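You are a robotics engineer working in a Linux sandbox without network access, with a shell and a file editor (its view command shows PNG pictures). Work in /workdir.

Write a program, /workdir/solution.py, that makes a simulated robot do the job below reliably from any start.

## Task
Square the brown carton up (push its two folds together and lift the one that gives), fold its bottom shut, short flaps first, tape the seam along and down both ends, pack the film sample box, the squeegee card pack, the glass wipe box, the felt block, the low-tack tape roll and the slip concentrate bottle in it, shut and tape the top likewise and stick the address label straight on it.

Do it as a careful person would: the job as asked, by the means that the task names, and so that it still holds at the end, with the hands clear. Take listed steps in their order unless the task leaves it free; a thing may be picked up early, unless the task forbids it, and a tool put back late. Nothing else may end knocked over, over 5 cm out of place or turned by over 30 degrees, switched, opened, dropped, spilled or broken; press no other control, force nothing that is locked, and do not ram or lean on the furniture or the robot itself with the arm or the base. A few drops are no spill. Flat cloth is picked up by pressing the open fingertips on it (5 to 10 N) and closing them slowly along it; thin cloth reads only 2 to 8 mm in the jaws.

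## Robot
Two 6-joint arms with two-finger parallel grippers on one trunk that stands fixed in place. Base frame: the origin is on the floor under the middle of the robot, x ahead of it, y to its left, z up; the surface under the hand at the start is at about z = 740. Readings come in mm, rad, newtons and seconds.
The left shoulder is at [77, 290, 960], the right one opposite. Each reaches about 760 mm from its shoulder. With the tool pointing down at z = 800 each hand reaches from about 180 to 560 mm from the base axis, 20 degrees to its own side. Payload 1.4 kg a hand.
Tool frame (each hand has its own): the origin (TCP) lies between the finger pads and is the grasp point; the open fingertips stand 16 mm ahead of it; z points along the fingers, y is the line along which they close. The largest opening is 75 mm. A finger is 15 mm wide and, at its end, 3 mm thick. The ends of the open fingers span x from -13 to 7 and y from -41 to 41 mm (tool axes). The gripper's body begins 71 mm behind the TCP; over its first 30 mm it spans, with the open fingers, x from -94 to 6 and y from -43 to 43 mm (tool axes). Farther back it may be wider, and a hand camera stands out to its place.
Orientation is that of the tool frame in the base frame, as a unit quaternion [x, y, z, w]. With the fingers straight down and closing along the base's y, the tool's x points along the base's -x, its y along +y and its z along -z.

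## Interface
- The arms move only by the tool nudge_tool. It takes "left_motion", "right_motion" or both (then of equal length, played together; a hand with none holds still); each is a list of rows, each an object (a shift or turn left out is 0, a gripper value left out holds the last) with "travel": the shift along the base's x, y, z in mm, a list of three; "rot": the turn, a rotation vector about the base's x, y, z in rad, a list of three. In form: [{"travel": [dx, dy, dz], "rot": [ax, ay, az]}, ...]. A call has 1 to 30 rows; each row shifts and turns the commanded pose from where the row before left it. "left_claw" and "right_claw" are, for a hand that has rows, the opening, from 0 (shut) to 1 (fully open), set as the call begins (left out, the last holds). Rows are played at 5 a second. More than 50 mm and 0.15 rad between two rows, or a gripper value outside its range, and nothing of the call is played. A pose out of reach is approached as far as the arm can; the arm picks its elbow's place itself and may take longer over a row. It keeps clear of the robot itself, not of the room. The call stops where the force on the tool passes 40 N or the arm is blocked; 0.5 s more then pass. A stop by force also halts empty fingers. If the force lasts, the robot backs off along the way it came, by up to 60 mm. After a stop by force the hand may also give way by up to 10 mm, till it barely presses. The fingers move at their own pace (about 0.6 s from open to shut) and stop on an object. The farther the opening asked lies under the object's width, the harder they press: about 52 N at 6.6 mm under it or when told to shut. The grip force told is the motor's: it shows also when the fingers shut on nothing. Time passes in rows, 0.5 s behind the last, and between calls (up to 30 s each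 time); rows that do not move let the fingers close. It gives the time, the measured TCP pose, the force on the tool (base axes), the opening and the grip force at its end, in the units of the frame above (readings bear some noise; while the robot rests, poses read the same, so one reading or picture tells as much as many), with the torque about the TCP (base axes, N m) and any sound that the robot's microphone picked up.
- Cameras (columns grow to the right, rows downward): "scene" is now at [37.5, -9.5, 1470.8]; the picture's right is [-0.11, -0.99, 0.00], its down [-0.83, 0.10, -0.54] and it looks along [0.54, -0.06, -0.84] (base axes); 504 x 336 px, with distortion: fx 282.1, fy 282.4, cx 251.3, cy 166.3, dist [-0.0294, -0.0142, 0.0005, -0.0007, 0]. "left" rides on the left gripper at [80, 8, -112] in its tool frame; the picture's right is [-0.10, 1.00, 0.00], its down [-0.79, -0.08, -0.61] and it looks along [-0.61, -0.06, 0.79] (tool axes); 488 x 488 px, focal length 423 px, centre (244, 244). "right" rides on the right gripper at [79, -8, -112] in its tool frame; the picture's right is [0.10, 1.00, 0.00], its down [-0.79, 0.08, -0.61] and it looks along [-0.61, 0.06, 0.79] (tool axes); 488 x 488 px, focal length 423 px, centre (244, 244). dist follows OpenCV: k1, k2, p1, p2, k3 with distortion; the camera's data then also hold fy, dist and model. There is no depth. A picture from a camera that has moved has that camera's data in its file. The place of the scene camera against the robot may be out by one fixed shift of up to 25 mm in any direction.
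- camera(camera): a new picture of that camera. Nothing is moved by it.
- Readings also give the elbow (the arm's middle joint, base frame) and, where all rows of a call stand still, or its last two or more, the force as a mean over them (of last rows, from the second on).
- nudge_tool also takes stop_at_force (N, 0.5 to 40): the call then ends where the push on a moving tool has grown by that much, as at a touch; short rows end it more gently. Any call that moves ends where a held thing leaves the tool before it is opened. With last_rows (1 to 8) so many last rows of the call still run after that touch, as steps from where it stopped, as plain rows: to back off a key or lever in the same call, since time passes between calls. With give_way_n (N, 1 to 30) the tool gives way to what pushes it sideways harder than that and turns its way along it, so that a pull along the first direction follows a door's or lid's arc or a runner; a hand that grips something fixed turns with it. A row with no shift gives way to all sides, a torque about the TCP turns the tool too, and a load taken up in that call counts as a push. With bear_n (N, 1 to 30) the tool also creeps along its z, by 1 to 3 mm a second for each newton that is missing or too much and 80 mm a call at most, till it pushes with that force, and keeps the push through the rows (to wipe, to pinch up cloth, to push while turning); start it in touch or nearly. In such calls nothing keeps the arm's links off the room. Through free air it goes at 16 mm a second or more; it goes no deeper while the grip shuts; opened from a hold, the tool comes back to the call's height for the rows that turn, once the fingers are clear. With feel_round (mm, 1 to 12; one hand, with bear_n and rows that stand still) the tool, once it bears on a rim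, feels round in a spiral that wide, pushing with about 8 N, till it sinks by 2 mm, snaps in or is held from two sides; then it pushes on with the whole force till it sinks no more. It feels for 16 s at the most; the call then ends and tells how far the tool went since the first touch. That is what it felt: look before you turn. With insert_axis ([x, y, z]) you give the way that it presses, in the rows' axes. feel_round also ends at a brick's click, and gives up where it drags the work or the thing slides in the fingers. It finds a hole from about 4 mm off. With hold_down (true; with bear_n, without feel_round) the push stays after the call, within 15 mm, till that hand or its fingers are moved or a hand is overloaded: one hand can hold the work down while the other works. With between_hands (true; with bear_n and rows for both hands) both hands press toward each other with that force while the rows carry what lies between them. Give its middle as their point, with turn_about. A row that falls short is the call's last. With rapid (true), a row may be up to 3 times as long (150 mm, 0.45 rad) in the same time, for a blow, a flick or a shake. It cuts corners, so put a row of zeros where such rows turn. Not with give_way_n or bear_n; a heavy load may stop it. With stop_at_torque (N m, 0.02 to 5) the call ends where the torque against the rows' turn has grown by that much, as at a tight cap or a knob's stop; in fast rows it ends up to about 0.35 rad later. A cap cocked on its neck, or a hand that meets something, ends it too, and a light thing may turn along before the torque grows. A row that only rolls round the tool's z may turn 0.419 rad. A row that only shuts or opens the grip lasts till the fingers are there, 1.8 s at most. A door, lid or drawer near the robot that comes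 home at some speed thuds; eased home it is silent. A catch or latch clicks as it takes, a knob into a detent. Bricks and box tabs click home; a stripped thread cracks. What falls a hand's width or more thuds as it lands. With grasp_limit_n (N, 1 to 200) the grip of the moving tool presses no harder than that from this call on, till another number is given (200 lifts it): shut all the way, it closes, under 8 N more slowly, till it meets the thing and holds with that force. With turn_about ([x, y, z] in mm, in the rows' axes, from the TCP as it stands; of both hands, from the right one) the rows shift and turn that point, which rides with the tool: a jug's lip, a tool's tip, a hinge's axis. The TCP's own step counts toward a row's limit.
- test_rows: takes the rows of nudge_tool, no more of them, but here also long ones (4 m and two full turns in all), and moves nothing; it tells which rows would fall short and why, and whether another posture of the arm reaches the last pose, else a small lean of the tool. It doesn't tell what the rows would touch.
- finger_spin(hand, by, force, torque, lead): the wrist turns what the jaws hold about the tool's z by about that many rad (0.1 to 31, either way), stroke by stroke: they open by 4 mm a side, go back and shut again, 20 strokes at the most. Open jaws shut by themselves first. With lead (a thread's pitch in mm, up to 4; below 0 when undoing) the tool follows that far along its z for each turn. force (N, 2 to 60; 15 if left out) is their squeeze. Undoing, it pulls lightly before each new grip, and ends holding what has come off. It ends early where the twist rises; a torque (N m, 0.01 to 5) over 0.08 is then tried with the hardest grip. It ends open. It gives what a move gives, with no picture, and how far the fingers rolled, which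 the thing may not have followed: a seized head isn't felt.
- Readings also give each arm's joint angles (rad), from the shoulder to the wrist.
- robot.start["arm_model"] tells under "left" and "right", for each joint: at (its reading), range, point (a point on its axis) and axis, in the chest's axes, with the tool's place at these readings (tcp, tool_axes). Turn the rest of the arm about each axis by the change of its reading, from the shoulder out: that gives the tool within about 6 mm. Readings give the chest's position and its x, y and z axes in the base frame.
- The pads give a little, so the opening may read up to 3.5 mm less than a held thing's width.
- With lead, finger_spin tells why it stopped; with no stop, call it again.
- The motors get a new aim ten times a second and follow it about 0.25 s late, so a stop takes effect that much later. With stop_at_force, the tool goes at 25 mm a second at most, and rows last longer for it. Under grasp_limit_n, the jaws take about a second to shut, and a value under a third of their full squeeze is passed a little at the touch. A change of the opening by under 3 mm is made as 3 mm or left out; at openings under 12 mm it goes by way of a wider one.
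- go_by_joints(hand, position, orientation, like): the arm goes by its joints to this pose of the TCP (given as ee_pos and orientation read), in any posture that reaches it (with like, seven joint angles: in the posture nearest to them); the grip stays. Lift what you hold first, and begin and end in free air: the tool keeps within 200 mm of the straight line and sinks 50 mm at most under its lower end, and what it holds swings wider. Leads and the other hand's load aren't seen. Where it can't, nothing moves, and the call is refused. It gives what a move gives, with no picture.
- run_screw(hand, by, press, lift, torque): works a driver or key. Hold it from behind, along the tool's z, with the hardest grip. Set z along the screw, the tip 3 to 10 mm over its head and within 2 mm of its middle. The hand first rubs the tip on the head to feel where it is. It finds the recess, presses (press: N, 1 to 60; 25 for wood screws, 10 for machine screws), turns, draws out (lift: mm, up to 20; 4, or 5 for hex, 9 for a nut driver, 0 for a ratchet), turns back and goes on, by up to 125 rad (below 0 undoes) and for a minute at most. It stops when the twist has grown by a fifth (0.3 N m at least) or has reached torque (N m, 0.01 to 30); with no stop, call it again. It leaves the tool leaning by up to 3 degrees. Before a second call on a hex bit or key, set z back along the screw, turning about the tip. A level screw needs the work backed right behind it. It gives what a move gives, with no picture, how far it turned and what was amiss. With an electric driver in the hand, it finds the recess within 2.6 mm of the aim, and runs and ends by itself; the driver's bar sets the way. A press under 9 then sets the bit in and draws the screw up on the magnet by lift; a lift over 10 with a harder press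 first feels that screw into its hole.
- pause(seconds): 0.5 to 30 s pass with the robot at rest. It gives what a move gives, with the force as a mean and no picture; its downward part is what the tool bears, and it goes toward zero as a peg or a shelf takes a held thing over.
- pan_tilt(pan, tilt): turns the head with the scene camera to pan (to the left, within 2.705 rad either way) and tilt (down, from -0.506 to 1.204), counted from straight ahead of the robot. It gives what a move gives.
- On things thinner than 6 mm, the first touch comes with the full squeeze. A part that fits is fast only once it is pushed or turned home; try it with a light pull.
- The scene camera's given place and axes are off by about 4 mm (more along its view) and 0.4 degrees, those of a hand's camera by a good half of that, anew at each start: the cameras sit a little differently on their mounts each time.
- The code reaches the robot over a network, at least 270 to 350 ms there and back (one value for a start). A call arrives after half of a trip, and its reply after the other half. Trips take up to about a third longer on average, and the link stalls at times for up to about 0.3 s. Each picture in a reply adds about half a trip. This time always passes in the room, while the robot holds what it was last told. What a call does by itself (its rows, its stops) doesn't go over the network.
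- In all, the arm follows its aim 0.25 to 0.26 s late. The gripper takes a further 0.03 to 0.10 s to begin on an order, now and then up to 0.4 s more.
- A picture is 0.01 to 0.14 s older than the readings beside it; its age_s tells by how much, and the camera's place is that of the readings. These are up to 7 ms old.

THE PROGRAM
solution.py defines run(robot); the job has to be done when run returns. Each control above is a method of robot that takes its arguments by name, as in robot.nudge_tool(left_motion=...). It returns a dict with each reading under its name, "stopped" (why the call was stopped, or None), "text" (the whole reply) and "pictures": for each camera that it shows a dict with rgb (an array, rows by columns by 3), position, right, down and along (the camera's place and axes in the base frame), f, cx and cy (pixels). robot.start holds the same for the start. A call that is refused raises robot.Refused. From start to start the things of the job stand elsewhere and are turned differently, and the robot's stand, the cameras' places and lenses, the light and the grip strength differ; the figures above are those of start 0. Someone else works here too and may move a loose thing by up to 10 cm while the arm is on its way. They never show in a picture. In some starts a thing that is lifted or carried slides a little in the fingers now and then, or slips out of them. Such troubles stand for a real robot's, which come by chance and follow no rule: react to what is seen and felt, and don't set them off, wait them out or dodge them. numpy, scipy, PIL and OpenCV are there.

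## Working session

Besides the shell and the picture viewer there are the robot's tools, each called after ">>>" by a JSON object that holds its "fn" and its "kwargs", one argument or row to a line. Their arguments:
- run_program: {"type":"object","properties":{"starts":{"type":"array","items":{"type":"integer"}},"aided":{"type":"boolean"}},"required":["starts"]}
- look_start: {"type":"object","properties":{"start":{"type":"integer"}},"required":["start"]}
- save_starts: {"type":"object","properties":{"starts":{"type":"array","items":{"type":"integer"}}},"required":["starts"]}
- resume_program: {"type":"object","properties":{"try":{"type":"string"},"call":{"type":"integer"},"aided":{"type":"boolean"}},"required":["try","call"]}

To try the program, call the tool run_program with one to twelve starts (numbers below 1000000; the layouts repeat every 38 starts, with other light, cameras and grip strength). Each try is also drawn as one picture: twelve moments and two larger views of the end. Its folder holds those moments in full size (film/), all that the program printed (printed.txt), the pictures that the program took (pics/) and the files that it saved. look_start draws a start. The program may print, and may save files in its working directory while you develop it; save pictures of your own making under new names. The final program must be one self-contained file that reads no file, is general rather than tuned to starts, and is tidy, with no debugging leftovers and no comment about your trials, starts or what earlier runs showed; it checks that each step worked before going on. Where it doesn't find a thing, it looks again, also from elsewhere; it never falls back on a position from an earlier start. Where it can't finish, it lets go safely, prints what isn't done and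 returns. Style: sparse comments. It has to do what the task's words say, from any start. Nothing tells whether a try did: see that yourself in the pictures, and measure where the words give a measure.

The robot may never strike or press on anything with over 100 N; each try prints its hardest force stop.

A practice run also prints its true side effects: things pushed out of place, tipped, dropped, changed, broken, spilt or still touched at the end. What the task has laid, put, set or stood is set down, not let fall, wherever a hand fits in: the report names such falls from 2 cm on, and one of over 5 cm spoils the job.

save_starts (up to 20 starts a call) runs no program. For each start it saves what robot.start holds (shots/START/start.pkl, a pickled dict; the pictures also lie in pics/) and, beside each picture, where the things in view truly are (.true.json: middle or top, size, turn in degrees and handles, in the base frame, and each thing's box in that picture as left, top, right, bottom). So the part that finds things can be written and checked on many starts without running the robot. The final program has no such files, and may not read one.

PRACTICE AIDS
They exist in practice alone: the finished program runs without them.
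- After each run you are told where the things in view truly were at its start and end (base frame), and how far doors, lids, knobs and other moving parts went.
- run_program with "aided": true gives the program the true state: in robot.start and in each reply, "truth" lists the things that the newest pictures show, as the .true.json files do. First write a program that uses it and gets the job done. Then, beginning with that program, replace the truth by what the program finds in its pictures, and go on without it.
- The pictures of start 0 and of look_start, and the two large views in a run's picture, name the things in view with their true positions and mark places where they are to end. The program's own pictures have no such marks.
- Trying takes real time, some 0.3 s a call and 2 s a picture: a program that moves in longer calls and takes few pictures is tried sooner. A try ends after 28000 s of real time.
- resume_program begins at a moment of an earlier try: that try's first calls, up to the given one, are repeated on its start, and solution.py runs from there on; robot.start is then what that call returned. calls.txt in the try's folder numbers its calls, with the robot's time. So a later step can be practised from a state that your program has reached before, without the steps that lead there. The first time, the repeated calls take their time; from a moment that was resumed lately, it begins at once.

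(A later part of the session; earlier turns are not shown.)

```bash
cd /workdir && wc -l src/*.py && grep TROUBLE v/dry/*.txt | head -30; ls v/dry | wc -l; ps aux | grep dry | head
```

```text
    29 src/base0.py
   327 src/bot.py
    87 src/cam.py
   225 src/dev.py
   178 src/find.py
   252 src/fold.py
   138 src/geom.py
   187 src/job.py
   151 src/label.py
   275 src/pack.py
   120 src/plan.py
   129 src/room.py
   186 src/see.py
    81 src/shapes.py
   293 src/sight.py
   165 src/square.py
   236 src/tape.py
    82 src/turn.py
  3141 total
v/dry/21.txt:TROUBLE found no way to reach the glass wipe box after ['turn it over']
v/dry/22.txt:TROUBLE found no way to reach the glass wipe box after ['turn it over']
v/dry/25.txt:TROUBLE found no way to reach the film sample box after ['squeegee card pack']
v/dry/27.txt:TROUBLE found no way to reach the film sample box after ['squeegee card pack']
v/dry/30.txt:TROUBLE found no way to reach the film sample box after ['squeegee card pack']
39
agent    10970  0.0  0.1   5260  4164 ?        S    21:31   0:00 /bin/bash tools/dryall.sh 0 1 2 3 4 5 6 7 8 9 10 11 12 13 14 15 16 17 18 19 20 21 22 23 24 25 26 27 28 29 30 31 32 33 34 35 36 37
agent    10983  0.0  0.0   3660  2412 ?        S    21:31   0:00 xargs -P 1 -I{} sh -c python3 /workdir/tools/dry.py {} > /workdir/v/dry/{}.txt 2>&1
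agent    11178  0.0  0.1   5260  4256 ?        S    21:56   0:00 sh -c python3 /workdir/tools/dry.py 18 > /workdir/v/dry/18.txt 2>&1
agent    11276  0.0  0.0   4320  2616 ?        S    21:57   0:00 grep dry
```

```bash
cd /workdir && cat src/job.py
```

```text
# ---------------------------------------------------------------- the job

class Job(Looking, Planning, Squaring, Folding, Taping, Turning, Packing, Labelling):
    def __init__(self, robot):
        self.bot = Bot(robot)
        self.scene_error = np.zeros(6)
        self.goods, self.gun_grip = all_goods(), WORK_GRIP
        self.box = self.gun = self.gun_home = self.label = self.bounds = None
        self.taped, self.done, self.tried = set(), [], collections.Counter()

    def retire(self):
        b = self.bot
        away = {h: self.aside(h) for h in SIDES if norm(b.aim(h)[:3, 3] - self.aside(h)[:3, 3]) > 40}
        if away:
            self.together(**away)
            for h in away:
                b.rebase(h)

    def stirred(self, by=7.0):
        """Look whether the carton has been moved."""
        before = self.box.moved(self.box.pose)
        if not self.survey():
            self.take_stock()
            return True
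        if abs(twist(inv(before.pose) @ self.box.pose) * (1, 1, 1, 120, 120, 120)).max() > by:
            return True
        self.box.__dict__.update(before.__dict__)
        self.mind_carton()
        return False

    def begin(self):
        b = self.bot
        b.solids['unknown'] = [block(np.eye(4), (200, -800, 700), (900, 800, 815))]
        b.solids['poster'] = [block(np.eye(4), (600, -450, TABLE), (950, 450, 1010))]
        b.last = b.robot.pan_tilt(pan=0.0, tilt=1.0)
        b.travel(left=self.aside('left'), right=self.aside('right'), claw={'left': 75, 'right': 75})
        view = self.look('scene')
        self.bounds = table_bounds(view)
        b.solids['poster'] = spot_poster(view, self.bounds) or b.solids['poster']
        self.find_flat()
        self.calibrate()
        del b.solids['unknown']
        self.take_stock()

    def upper_end(self):
        return next((end for end in END if END[end] * self.box.pose[2, 2] > 0.7), None)

    def square_up(self):
        for _ in range(10):
            shear = deg(self.box.shear)
            if shear > 79:
                return
            if shear > 32:
                self.set_square(140)
                continue
            if shear < 10 and norm(self.flat_change(self.flat_goal) * (1, 1, 150)) > 20:
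                self.flat_goal = self.flat_spot()
            if shear < 10 and norm(self.flat_change(self.flat_goal) * (1, 1, 150)) > 20:
                self.slide_flat(self.flat_goal)
            else:
                self.open_flat()
        raise Trouble('the carton does not stay square')

    def set_up(self, end, spot):
        """Get the carton to stand on a spot with one end up."""
        for _ in range(8):
            if self.upper_end() == end:
                return
            if self.upper_end():
                self.lay_down()
            else:
                self.stand_up(end, spot)
        raise Trouble('could not stand the carton up')

    def bring(self, spot, within=20):
        for _ in range(4):
            change = spot - place_of(self.box.pose)
            change[2] = wrap(change[2], math.pi)
            if norm(change * (1, 1, 200)) < within:
                return
            self.move_box(shifted(turned(self.box.pose, EZ, change[2]), (*change[:2], 0)))

    def shut(self, end):
        """Fold the short flaps, then the long ones, so far that they stay in that order."""
        box = self.box
        for _ in range(14):
            self.inspect()
            self.ck('shut ' + end) #DEV
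            angle = {wall: deg(box.flaps[wall, end]) for wall in RIM}
            braced = self.taped or max(angle[wall] for wall in SHORT) > 35
            self.bring(self.tape_spot, 35 if braced else 90)
            near, far = sorted(SHORT, key=lambda w: -box.crease(w, end)[1, 3])
            first, second = sorted(LONG, key=lambda w: box.crease(w, end)[0, 3])
            if min(angle[first], angle[second]) > 35:
                return
            if angle[first] < 35 and angle[far] < 35:
                self.fold_short(far, end, 2)
            elif angle[first] < 35 and angle[far] < 72:
                self.break_crease(far, end, 30 if end == 'top' else 36, 22, 15)
            elif angle[first] < 35 and angle[near] < 35:
                self.fold_short(near, end, 5)
            else:
                self.fold_long(end, near, first, second)
        raise Trouble('the %s flaps do not stay folded' % end)

    def seal(self, end):
        self.shut(end)
        self.bring(self.tape_spot, 25)
        self.take_gun()
        self.ck('gun ' + end) #DEV
        self.tape(end)
        self.lay_gun(self.gun, self.gun_grip)
        self.inspect()
        if min(self.box.flaps[wall, end] for wall in LONG) < rad(72):
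            raise Trouble('the tape does not hold the %s shut' % end)
        self.box.flaps.update({(wall, end): math.pi / 2 for wall in RIM})
        self.taped.add(end)
        self.mind_carton()

    def steps(self):
        yield 'look round', self.begin
        yield 'plan the work', self.choose_spots
        yield 'make room', self.clear_table
        yield 'square the carton up', self.square_up
        yield 'stand it bottom up', lambda: self.set_up('bottom', self.tape_spot)
        yield 'fold and tape the bottom', lambda: self.seal('bottom')
        yield 'turn it over', lambda: self.set_up('top', self.pack_spot)
        for good in self.goods:
            yield good.name, lambda good=good: self.pack(good)
        yield 'move it to be taped', lambda: self.bring(self.tape_spot)
        yield 'fold and tape the top', lambda: self.seal('top')
        yield 'put the tape gun back', self.return_gun
        yield 'address label', self.put_label
        yield 'clear the hands', self.retire

    def back_off(self, h):
        b, T = self.bot, self.bot.aim(h)
        outward = unit((T[:3, 3] - self.box.pose[:3, 3]) * (1, 1, 0)) if self.box else -EX
        ways = [shifted(T, up * EZ - back * T[:3, 2] + out * outward) for up, back, out in ((45, 25, 0), (60, 0, 0), (15, 50, 0), (25, 0, 45), (0, 0, 0))]
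        b.move(**{h: max(ways, key=lambda U: b.merit(h, [U]) + b.merit(h, [blend(T, U, 0.3)]))}, speed=70)

    def hands_off(self):
        """Stop pushing, back off a little and set down whatever is held."""
        b = self.bot
        with contextlib.suppress(Trouble):
            b.move(**{h: b.at(h) if b.merit(h, [b.at(h)]) > -100 else b.aim(h) for h in SIDES}, press={h: np.zeros(3) for h in SIDES}, least=4)
        for h, arm in b.arm.items():
            arm.contact = TIP
            with contextlib.suppress(Trouble):
                self.back_off(h)
            if arm.taken:
                T, opening = arm.taken
                with contextlib.suppress(Trouble):
                    b.travel(**{h: shifted(T, 40 * EZ)}, speed=160)
                with contextlib.suppress(Trouble):
                    b.move(**{h: [shifted(T, 40 * EZ), T]}, speed=50)
                arm.release()
                b.move(claw={h: opening}, rest=2, grasp_limit_n=200)
                self.back_off(h)

    def recover(self):
        self.hands_off()
        self.take_stock() if self.done else self.retire()

    def work(self, until=None):
        """Do the steps in turn, each in several attempts if need be; gives the names of those not done."""
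        for name, step in self.steps():
            for attempt in range(6 * (name not in self.done)):
                try:
                    if attempt:
                        self.recover()
                    step()
                except (Trouble, self.bot.robot.Refused) as why:
                    print('%s: %s' % (name, why))
                    self.troubled(name, why, attempt) #DEV
                else:
                    self.done.append(name)
                    self.tried.clear()
                    self.ck(name) #DEV
                    break
            if name not in self.done:
                self.hands_off()
                break
            if name == until: break #DEV
        return [name for name, _ in self.steps() if name not in self.done]
```

```bash
cd /workdir && cat tools/lg; cat src/sight.py
```

```text
#!/bin/bash
# lg RUN[_start] [from] [to]: compact log
d=$(ls -d /workdir/runs/$(printf %03d ${1%%_*})_start$( [[ $1 == *_* ]] && echo ${1##*_} )* | head -1)
awk -v a="${2:-.}" -v b="${3:-NEVER}" '$0~a{p=1} p{print} p&&$0~b{exit}' $d/log.txt | sed -E 's/ +/ /g; s/ cpu [0-9]+//; s/ [lr] e-?[0-2],-?[0-2],-?[0-2] F-?[0-4],-?[0-4],-?[0-4]//g; s/ \| err \[ ?-?[0-2] -?[0-2] -?[0-3]\] r\[ ?-?[01] -?[01] -?[01]\] sh-?[0-2]//' | uniq | cut -c1-${W:-170}


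# ---------------------------------------------------------------- looking

def camera_mount(h):
    s = SIGN[h]
    x, z = unit((-0.10 * s, 1, 0)), unit((-0.61, -0.06 * s, 0.79))
    x = unit(x - z * (x @ z))
    return pose((80, 8 * s, -112), np.column_stack([x, np.cross(z, x), z]))


def peering(h, target, R, distance):
    """The tool pose with axes R from which the hand's camera sees a target above the fingers."""
    mount = camera_mount(h)
    return pointed(target, R, mount[:3, 3] + distance * unit(mount[:3, :3] @ (0, -0.2, 1)))


def finger_clouds(opening):
    side = [(6, 18, 4), (-7, 18, 4), (10, -8, 8), (11, -40, 26), (-50, -44, 22), (11, -66, 38), (-94, -66, 38)]
    fingers = [[(x, s * (opening / 2 + k * thick - 1), z) for x, z, thick in side for k in (0, 1)] for s in (1, -1)]
    return fingers + [list(itertools.product((-94, 9), (-70, 70), (-65, -72)))]


def scene_pose(given, error):
    return shifted(given @ pose(R=small(error)[:3, :3]), error[:3])


SCENE_SPREAD = np.r_[13, 12, 9, np.radians([0.25] * 3)]
JITTER = np.r_[0.3, 0.3, 0.3, np.radians([0.1] * 3)]


class Sighting:
    """How the flat carton lay before a camera, and how well that is known."""

    def __init__(self, view, B, reach):
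        own = brown(view)
        start = search(view, own, lambda x: flat_carton(lying(*x).pose), [place_of(B) + (0, 0, a) for a in (0, -0.07, 0.07)], reach)[0]
        B = lying(*start).pose
        x, share, spread = fit(view, own, lambda x: flat_carton(B @ small(x)), np.zeros(6), (20, 20, 20, 0.08, 0.08, 0.08), (12, 6, 3, 1.5, 1.0))
        self.relative = inv(view.pose) @ B @ small(x)
        self.good = share > 0.7 and cover(view, own, flat_carton(B @ small(x))) > 0.9
        carried = slopes(lambda d: twist(inv(self.relative) @ small(d) @ self.relative), np.zeros(6), 1e-3 * JITTER)[1] * JITTER
        self.weight = np.linalg.inv(np.linalg.cholesky(6 * spread + carried @ carried.T))
        self.camera = None
        self.share = share #DEV

    def miss(self, camera, B):
        return self.weight @ twist(inv(self.relative) @ inv(camera) @ B)


class Looking:
    def look(self, name, skip=()):
        """A new view, from where its camera truly is and with the robot's own parts left out."""
        b = self.bot
        reply = b.robot.camera(camera=name)
        b.last = {**b.last, **reply}
        view = View(reply['pictures'][name])
        view.given = view.pose
        if name in SIDES:
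            view.pose = b.at(name) @ inv(b.reading(name)) @ view.given @ small(b.arm[name].skew[16:])
            view.open *= 1 - view.paint([apply(b.at(name), cloud) for cloud in finger_clouds(b.width(name))], 7)
        else:
            view.pose = scene_pose(view.given, self.scene_error)
        for h in SIDES:
            if h != name:
                centres, radii = b.arm[h].balls(b.posture(h, b.at(h)), skip=skip)
                view.hide_balls(centres[0], radii + 12)
        if self.bounds is not None:
            view.worktop = over_table(view, self.bounds)
        self.saw(name, view) #DEV
        return view

    def sight_flat(self, name, reach):
        b, view = self.bot, self.look(name)
        seen = Sighting(view, self.box.pose, reach)
        if name in SIDES:
            reading, way = b.reading(name), b.arm[name].way
            seen.camera = lambda skew: b.arm[name].true(reading, skew, way) @ inv(reading) @ view.given @ small(skew[16:])
        else:
            seen.camera = lambda error: scene_pose(view.given, error)
            if not seen.good:
                raise Trouble('the flat carton is not to be seen clearly')
        return seen

    def adjust(self, sightings):
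        """Find the errors of the arms and cameras, and the carton's places, that explain all the sightings."""
        b, n = self.bot, len(SKEW_SPREAD)
        parts = {'left': slice(0, n), 'right': slice(n, 2 * n), 'scene': slice(2 * n, 2 * n + 6)}
        places = 1 + max(k for k, _, _ in sightings)
        x = np.r_[b.arm['left'].skew, b.arm['right'].skew, self.scene_error, np.ravel(self.places)]
        spread = np.r_[SKEW_SPREAD, SKEW_SPREAD, SCENE_SPREAD, (200, 200, 2) * places]
        prior = np.r_[SKEW_USUAL, SKEW_USUAL, np.zeros(6), x[2 * n + 6:]]
        for _ in range(3):
            normal, pull = np.diag(spread ** -2), (prior - x) / spread ** 2
            for k, name, seen in sightings:
                own = np.r_[np.arange(len(x))[parts[name]], 2 * n + 6 + 3 * k + np.arange(3)]
                miss, J = slopes(lambda y: seen.miss(seen.camera(y[:-3]), lying(*y[-3:]).pose), x[own], 1e-4 * spread[own])
                trust = 1 / (1 + miss @ miss / 40) if sum(other == name for _, other, _ in sightings) > 4 else 1
                normal[np.ix_(own, own)] += trust * J.T @ J
                pull[own] -= trust * J.T @ miss
                seen.left = norm(miss) #DEV
            x = x + np.linalg.solve(normal, pull)
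        for h in SIDES:
            arm = b.arm[h]
            q = arm.joints(arm.aim)[0]
            arm.skew = x[parts[h]]
            arm.aim = arm.reached(q)
        self.scene_error, self.places = x[parts['scene']], list(x[2 * n + 6:].reshape(-1, 3))
        self.box = lying(*self.places[-1])
        self.cov = np.linalg.inv(normal) #DEV

    def varied_poses(self, h, target, count):
        """Poses that show a target to the hand's camera, with the joints set as differently as may be."""
        b, rng = self.bot, np.random.default_rng(0)
        poses = [peering(h, target, R, rng.uniform(340, 440)) for R in Rotation.random(2500, rng).as_matrix()
                 if R[2, 2] < 0.1 and (R @ camera_mount(h)[:3, :3] @ (0, -0.2, 1))[2] < -0.62]
        poses = [T for T in poses if solve_arm(h, T)[1] > 0.2 and b.merit(h, [T], 40) > 33]
        Q = np.array([b.posture(h, T) for T in poses]) * (2, 1.5, 1.5, 1, 1, 0.7)
        chosen = [int(np.argmin(np.linalg.norm(Q - Q.mean(0), axis=1)))]
        while len(chosen) < min(count, len(Q)):
            chosen.append(int(np.argmax(np.linalg.norm(Q[:, None] - Q[chosen], axis=2).min(1))))
        here = b.posture(h) * (2, 1.5, 1.5, 1, 1, 0.7)
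        while chosen:
            k = min(chosen, key=lambda k: norm(Q[k] - here))
            chosen.remove(k)
            here = Q[k]
            yield poses[k]

    def find_flat(self):
        place = spot_flat(self.look('scene'))
        if place is None:
            raise Trouble('the flat carton is not to be seen')
        self.box = lying(*place)
        self.bot.solids['carton'] = self.box.solids()

    def calibrate(self):
        """Learn how the arms and cameras differ from their readings by viewing the flat carton from many postures."""
        b = self.bot
        self.places = [place_of(self.box.pose)]
        sightings = [(0, 'scene', self.sight_flat('scene', 10))]
        for h in SIDES * 3:
            if sum(name == h for _, name, _ in sightings) >= 7:
                continue
            kept = len(sightings)
            for T in self.varied_poses(h, self.box.pose[:3, 3], 10):
                with contextlib.suppress(Trouble):
                    b.travel(**{h: T})
                    seen = self.sight_flat(h, 70)
                    if seen.good:
                        sightings.append((len(self.places) - 1, h, seen))
                        if len(sightings) - kept in (1, 3):
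                            self.adjust(sightings)
            b.travel(**{h: self.aside(h)})
            self.find_flat()
            first = next(seen for k, name, seen in sightings if name == 'scene' and k == len(self.places) - 1)
            again = self.sight_flat('scene', 10)
            if abs(twist(inv(first.relative) @ again.relative)[[0, 2, 4]] * (1, 1, 150)).max() > 2.0:
                del sightings[kept:]
                self.places.append(place_of(self.box.pose))
                sightings.append((len(self.places) - 1, 'scene', again))
            self.adjust(sightings)
        if min(sum(name == h for _, name, _ in sightings) for h in SIDES) < 5:
            raise Trouble('the hand cameras do not see the carton')
        self.adjust(sightings)
        self.calibrated(sightings) #DEV

    def match(self, view, box, flaps, reach):
        """Fit a guess at the carton to a view: how well it is borne out, whether that is enough, and the carton."""
        own, R = brown(view), box.pose[:3, :3]
        k = int(np.argmax(abs(R[2])))
        R = Rotation.from_rotvec(np.cross(R[:, k] * np.sign(R[2, k]), EZ)).as_matrix() @ R
        upper = [(wall, end) for wall in RIM for end in END if END[end] * R[2, 2] > 0.5 and end not in self.taped
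                 and (wall in LONG or min(box.flaps[w, end] for w in LONG) < rad(35))]

        def model(x):
            return box.moved(pose((x[0], x[1], 0), rot(EZ, x[2]) @ R), x[3], zip(upper, x[4:])).settled()

        def shape(x):
            return model(x).prisms()
        guess = np.r_[box.pose[:2, 3], 0, box.shear, [box.flaps[key] for key in upper]]
        spread = np.r_[reach, reach, 0.005 * reach, 1e-3 if self.taped or box.shear < rad(5) else 0.06, [0.05] * len(upper)]
        starts = [guess + np.r_[0, 0, turn, 0, [0] * len(upper)] for turn in (0, -0.1, 0.1, -0.2, 0.2, -0.35, 0.35)[:3 if reach < 50 else 7]]
        fits = [fit(view, own, shape, guess, spread, (3.0, 1.5), start) for start in [guess] + search(view, own, shape, starts, 1.5 * reach)[:2]]
        x = max((f[0] for f in fits), key=lambda x: support(view, own, shape(x)))
        x[4:] = guess[4:]
        if flaps and upper:
            x[4:] = list(read_flaps(view, own, model(x), upper).values())
        x, share, _ = fit(view, own, shape, np.r_[guess[:3], x[3:]], spread, (2.0, 1.2), x)
        covered, borne = cover(view, own, shape(x)), support(view, own, shape(x))
        x[4:] = x[4:] if flaps else guess[4:]
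        self.surveyed(view, model(x), share, covered, borne) #DEV
        return borne, share > 0.55 and covered > (0.62 if self.taped else 0.8), model(x)

    def survey(self, flaps=False, reach=20.0, guesses=None, view=None):
        """Find the carton anew near where it should be, on request with its upper flaps' angles. False if it isn't there."""
        view = view or self.look('scene')
        if 'gun' in self.bot.solids:
            view.open *= 1 - view.paint(corners_of(gun_shape(self.gun)), 2)
        _, found, box = max((self.match(view, box, flaps, reach) for box in guesses or [self.box]), key=rating)
        if found:
            self.box.__dict__.update(box.__dict__)
        self.mind_carton()
        return found

    def vantage(self, h, points, skip=(), distance=340.0):
        """A view of some points from above, taken with a hand's camera past the other arm and the carton."""
        b, target = self.bot, np.mean(points, 0)
        centres, radii = b.arm[OTHER[h]].balls(b.posture(OTHER[h]), skip=skip)

        def options():
            for k, R in enumerate(Rotation.random(4000, np.random.default_rng(0)).as_matrix()):
                T = peering(h, target, R, distance)
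                eye = apply(T, camera_mount(h)[:3, 3])
                steep = (eye - target)[2] / distance
                if steep > 0.55 and solve_arm(h, T)[1] > 0.15:
                    rays = np.linspace(points, [eye] * len(points), 20)[3:].reshape(-1, 3)
                    sight = min((np.linalg.norm(rays[:, None] - centres, axis=-1) - radii).min(), distances(rays, b.solids['carton']).min())
                    room = b.merit(h, [T], 45) - 25
                    yield min(room, sight, 15) + 15 * steep if room > 0 else -100, k, T
        b.travel(**{h: self.choose(options(), 'look from close by', -30)[-1]})
        return self.look(h, skip)

    def mind_carton(self):
        """Have the arms keep off the carton, and on their ways also off all the room that its loose flaps may take."""
        box, end = self.box, self.upper_end()
        self.bot.solids['carton'] = box.solids()
        corner = vec(LENGTH / 2, WIDTH / 2, 0)
        self.bot.shroud = [block(box.pose, -corner, corner + END[end] * (RIM['front'] + FLAP) * EZ)] if end and end not in self.taped else []

    def inspect(self):
        """With the arms out of the way, find the carton and how its upper flaps stand."""
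        self.retire()
        self.resurvey([self.box], True)

    def resurvey(self, guesses, flaps=False):
        """Find the carton after a step that may have left it in one of several ways, the likeliest first."""
        self.box.__dict__.update(guesses[0].__dict__)
        if not self.survey(flaps, 30, guesses):
            self.retire()
            if not self.survey(flaps, 100, guesses) and not self.survey(flaps, 60, self.attitudes()):
                raise Trouble('lost sight of the carton')

    def attitudes(self):
        """Guesses at how an opened carton may rest where the most brown is, with its top as nearly as before as may be."""
        box, view = self.box, self.look('scene')
        solid = cv2.morphologyEx(brown(view) * over_table(view, self.bounds, TABLE + 60), cv2.MORPH_OPEN, np.ones((7, 7)))
        guesses = [box]
        for blob in blobs(solid, 1500)[:1]:
            for yaw, tip in itertools.product(np.radians(range(0, 180, 36)), (np.eye(3), LYING)):
                ways = [rot(EZ, yaw + half) @ tip @ rot(EY, over) for half in (0, math.pi) for over in (0, math.pi)]
                R = max(ways, key=lambda R: np.trace(R.T @ box.pose[:3, :3]) + 2 * R[:, 2] @ box.pose[:3, 2])
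                guesses.append(box.moved(pose(view.on_level(blob, TABLE + 90).mean(0), R)).settled())
        return guesses

    def confirm(self, h, shape, colours, x, spread):
        """Refine a thing's place with a hand's camera. If it isn't there, take stock anew and give None."""
        view = self.look(h)
        own, blur = colours(view), max(1.0, zoom(view, np.concatenate(corners_of(shape(x))).mean(0)))
        fits = [fit(view, own, shape, start, spread, (5 * blur, 2.5 * blur, blur)) for start in [x] + search(view, own, shape, [x], 50)]
        x, share, _ = max(fits, key=lambda f: f[1] + cover(view, own, shape(f[0])))
        self.confirmed(view, shape(x), share, cover(view, own, shape(x))) #DEV
        if share > 0.55 and cover(view, own, shape(x)) > 0.7:
            return x
        self.take_stock()
        return None

    def take_stock(self):
        """With the arms out of the way, find everything that lies on the table."""
        b = self.bot
        self.retire()
        view = self.look('scene')
        if self.box.shear < 2 * FLAT_SHEAR:
            self.find_flat()
        else:
            self.resurvey([self.box])
        self.bounds = table_bounds(view) if self.box.shear < 2 * FLAT_SHEAR else self.bounds
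        b.solids['poster'] = spot_poster(view, self.bounds) or b.solids['poster']
        view.open *= 1 - view.paint(corners_of(self.box.prisms() + [cuboid(*solid) for solid in b.solids['poster']]), 1)
        if 'address label' not in self.done and not len(b.arm['right'].holds):
            L = spot_label(view, over_table(view, self.bounds, LABEL_LEVEL), LABEL_LEVEL)
            if L is not None:
                self.label_lies(L)
        if not b.arm['right'].taken:
            G = spot_gun(view, over_table(view, self.bounds, GUN_LEVEL))
            if G is not None:
                self.gun_lies(G)
                view.open *= 1 - view.paint([cuboid(*solid).corners() for solid in b.solids['gun']], 1)
        for good in self.goods:
            if good.name not in self.done and (good.name in b.solids or not b.arm['left'].taken):
                P = spot_good(view, good, over_table(view, self.bounds, TABLE + good.size[2] / 2))
                self.stocked(good, P, view) #DEV
                if P is not None:
                    self.place_good(good, P)
```

```bash
cd /workdir && cat runs/070_start41/log.txt | cut -c1-200 | awk 'NR>=1' | grep -v '^ *$' | wc -l; cat runs/070_start41/log.txt | cut -c1-170 | grep -n -i -E 'TROUBLE|CK|INHAND|heard|look|flap' | head -90
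```

```text
369
5:   stock v29 glass 1.84 [429 173] err [ 0. -1.] -1
6:   stock v29 low-t 1.76 [655 226] err [ 3. -2.] 0
7:   stock v29 squee 1.84 [708 424] err [ 4. -1.] -0
8:   stock v29 film  1.82 [561 239] err [ 3. -1.] 0
9:   stock v29 felt  1.69 [552 424] err [6. 1.] 1
10:   stock v29 slip  1.67 [454 306] err [4. 0.] 0
11:CK look round 102s call +54 cpu 17
13:   choose pack the carton here [17.9]
16:CK plan the work 102s call +54 cpu 52
25:   clearing low-tack tape roll [654.6 226.4]
26:   choose put the low-tack tape roll down [30.5]
29:   INHAND [206.5] low-tack [-4. -0. 12.] -> [-2.  3. 11.] w50.1
34:   INHAND [234.0] glass wi [-2. -2. 10.] -> [ 1. -1. 10.] w46.7
35:CK make room 241s call +119 cpu 56
56:CK square the carton up 308s call +151 cpu 62
65:CK stand it bottom up 337s call +163 cpu 65
67:CK shut bottom 343s call +165 cpu 66
68:   choose fold a short bottom flap [0.3, 'right', 0, 200, 30]
75:CK shut bottom 371s call +178 cpu 68
76:   choose set the right bottom flap [-0.0, 'right', -20]
83:CK shut bottom 414s call +192 cpu 71
92:   choose fold a short bottom flap [0.4, 'right', 0, 20, 30]
99:CK shut bottom 476s call +217 cpu 79
100:   choose fold the long bottom flaps [7.7, -45, -20, 90, 32, -20, 55, -90]
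108:   choose fold the long bottom flaps [-0.5, -45, 160, 90, 85, 0, 55, 135]
111:   choose fold the long bottom flaps [0.6, -45, 160, 90]
117:CK shut bottom 558s call +248 cpu 85
121:   INHAND [579.4] red tape [-76.  15. -11.] -> [-72.  14. -11.] w21.8
124:CK gun bottom 600s call +271 cpu 86
125:   INHAND [608.2] red tape [ 51. -16.  -6.] -> [ 47. -17.  -3.] w21.8
130:CK held 618s call +282 cpu 88
132:   INHAND [627.5] red tape [ 47. -17.  -3.] -> [ 49. -19.  -6.] w21.8
134:   >> [629.4] heard: rip
136:   >> [632.4] heard: rip
139:   INHAND [636.0] red tape [ 49. -19.  -6.] -> [ 48. -17.  -4.] w21.8
141:   >> [640.6] heard: rip
143:   >> [644.2] heard: rip
145:   >> [646.9] heard: rip
146:   INHAND [648.2] red tape [ 48. -17.  -4.] -> [ 51. -18.  -4.] w21.8
147:   >> [648.2] heard: rip
149:   >> [651.1] heard: rip
150:   >> [652.5] heard: rip
152:   >> [664.7] heard: rip, rip
153:   >> [666.0] heard: rip
155:   >> [670.4] heard: rip
156:   INHAND [671.5] red tape [ 51. -18.  -4.] -> [ 54. -21.  -5.] w21.8
157:   >> [671.5] heard: rip
160:CK side 680s call +312 cpu 88
161:   INHAND [681.0] red tape [ 54. -21.  -5.] -> [ 50. -21.  -4.] w21.8
164:   >> [689.0] heard: rip
166:   >> [691.9] heard: rip
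168:CK down 692s call +318 cpu 89
169:   >> [693.6] heard: snap
172:   INHAND [713.8] red tape [ 50. -21.  -4.] -> [ 48. -16.  -3.] w21.8
173:   INHAND [718.7] red tape [ 48. -16.  -3.] -> [ 51. -15.  -6.] w21.8
176:CK trouble 733s call +334 cpu 90
179:   stock v60 glass 1.76 [509 324] err [ 2. -2.] -0
180:   stock v60 low-t 1.77 [623 516] err [ 5. -0.] 0
181:   stock v60 squee 1.84 [708 424] err [ 4. -1.] -1
182:   stock v60 film  1.89 [434 492] err [ 3. -0.] -1
183:   stock v60 felt  1.71 [552 425] err [6. 2.] 1
184:   stock v60 slip  1.67 [415 355] err [3. 0.] 0
186:CK shut bottom 738s call +340 cpu 93
187:   choose set the right bottom flap [-2.2, 'right', -40]
193:CK shut bottom 777s call +350 cpu 95
194:   choose set the right bottom flap [-4.8, 'right', -25]
200:CK shut bottom 818s call +363 cpu 97
203:CK gun bottom 834s call +371 cpu 98
204:   INHAND [842.5] red tape [ 51. -16. -12.] -> [ 46. -17.  -8.] w21.8
209:CK held 852s call +382 cpu 99
211:   >> [860.7] heard: rip
213:   >> [862.5] heard: rip
215:   >> [865.5] heard: rip
219:   >> [874.6] heard: rip
221:   >> [878.3] heard: rip
223:   INHAND [881.0] red tape [ 46. -17.  -8.] -> [ 49. -18. -10.] w21.8
224:   >> [881.0] heard: rip, rip
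226:   >> [885.2] heard: rip
227:   >> [886.5] heard: rip
229:   >> [898.4] heard: rip, rip
231:   >> [904.0] heard: rip, rip
234:   INHAND [909.5] red tape [ 49. -18. -10.] -> [ 51. -21. -10.] w21.8
235:CK side 913s call +412 cpu 100
236:   INHAND [914.6] red tape [ 51. -21. -10.] -> [ 48. -21.  -9.] w21.8
239:   >> [921.6] heard: rip
241:   >> [924.6] heard: rip
243:CK down 926s call +418 cpu 100
244:   >> [927.6] heard: snap
247:   INHAND [946.2] red tape [ 48. -21.  -9.] -> [ 46. -17.  -8.] w21.8
248:   INHAND [952.3] red tape [ 46. -17.  -8.] -> [ 50. -16. -12.] w21.8
```

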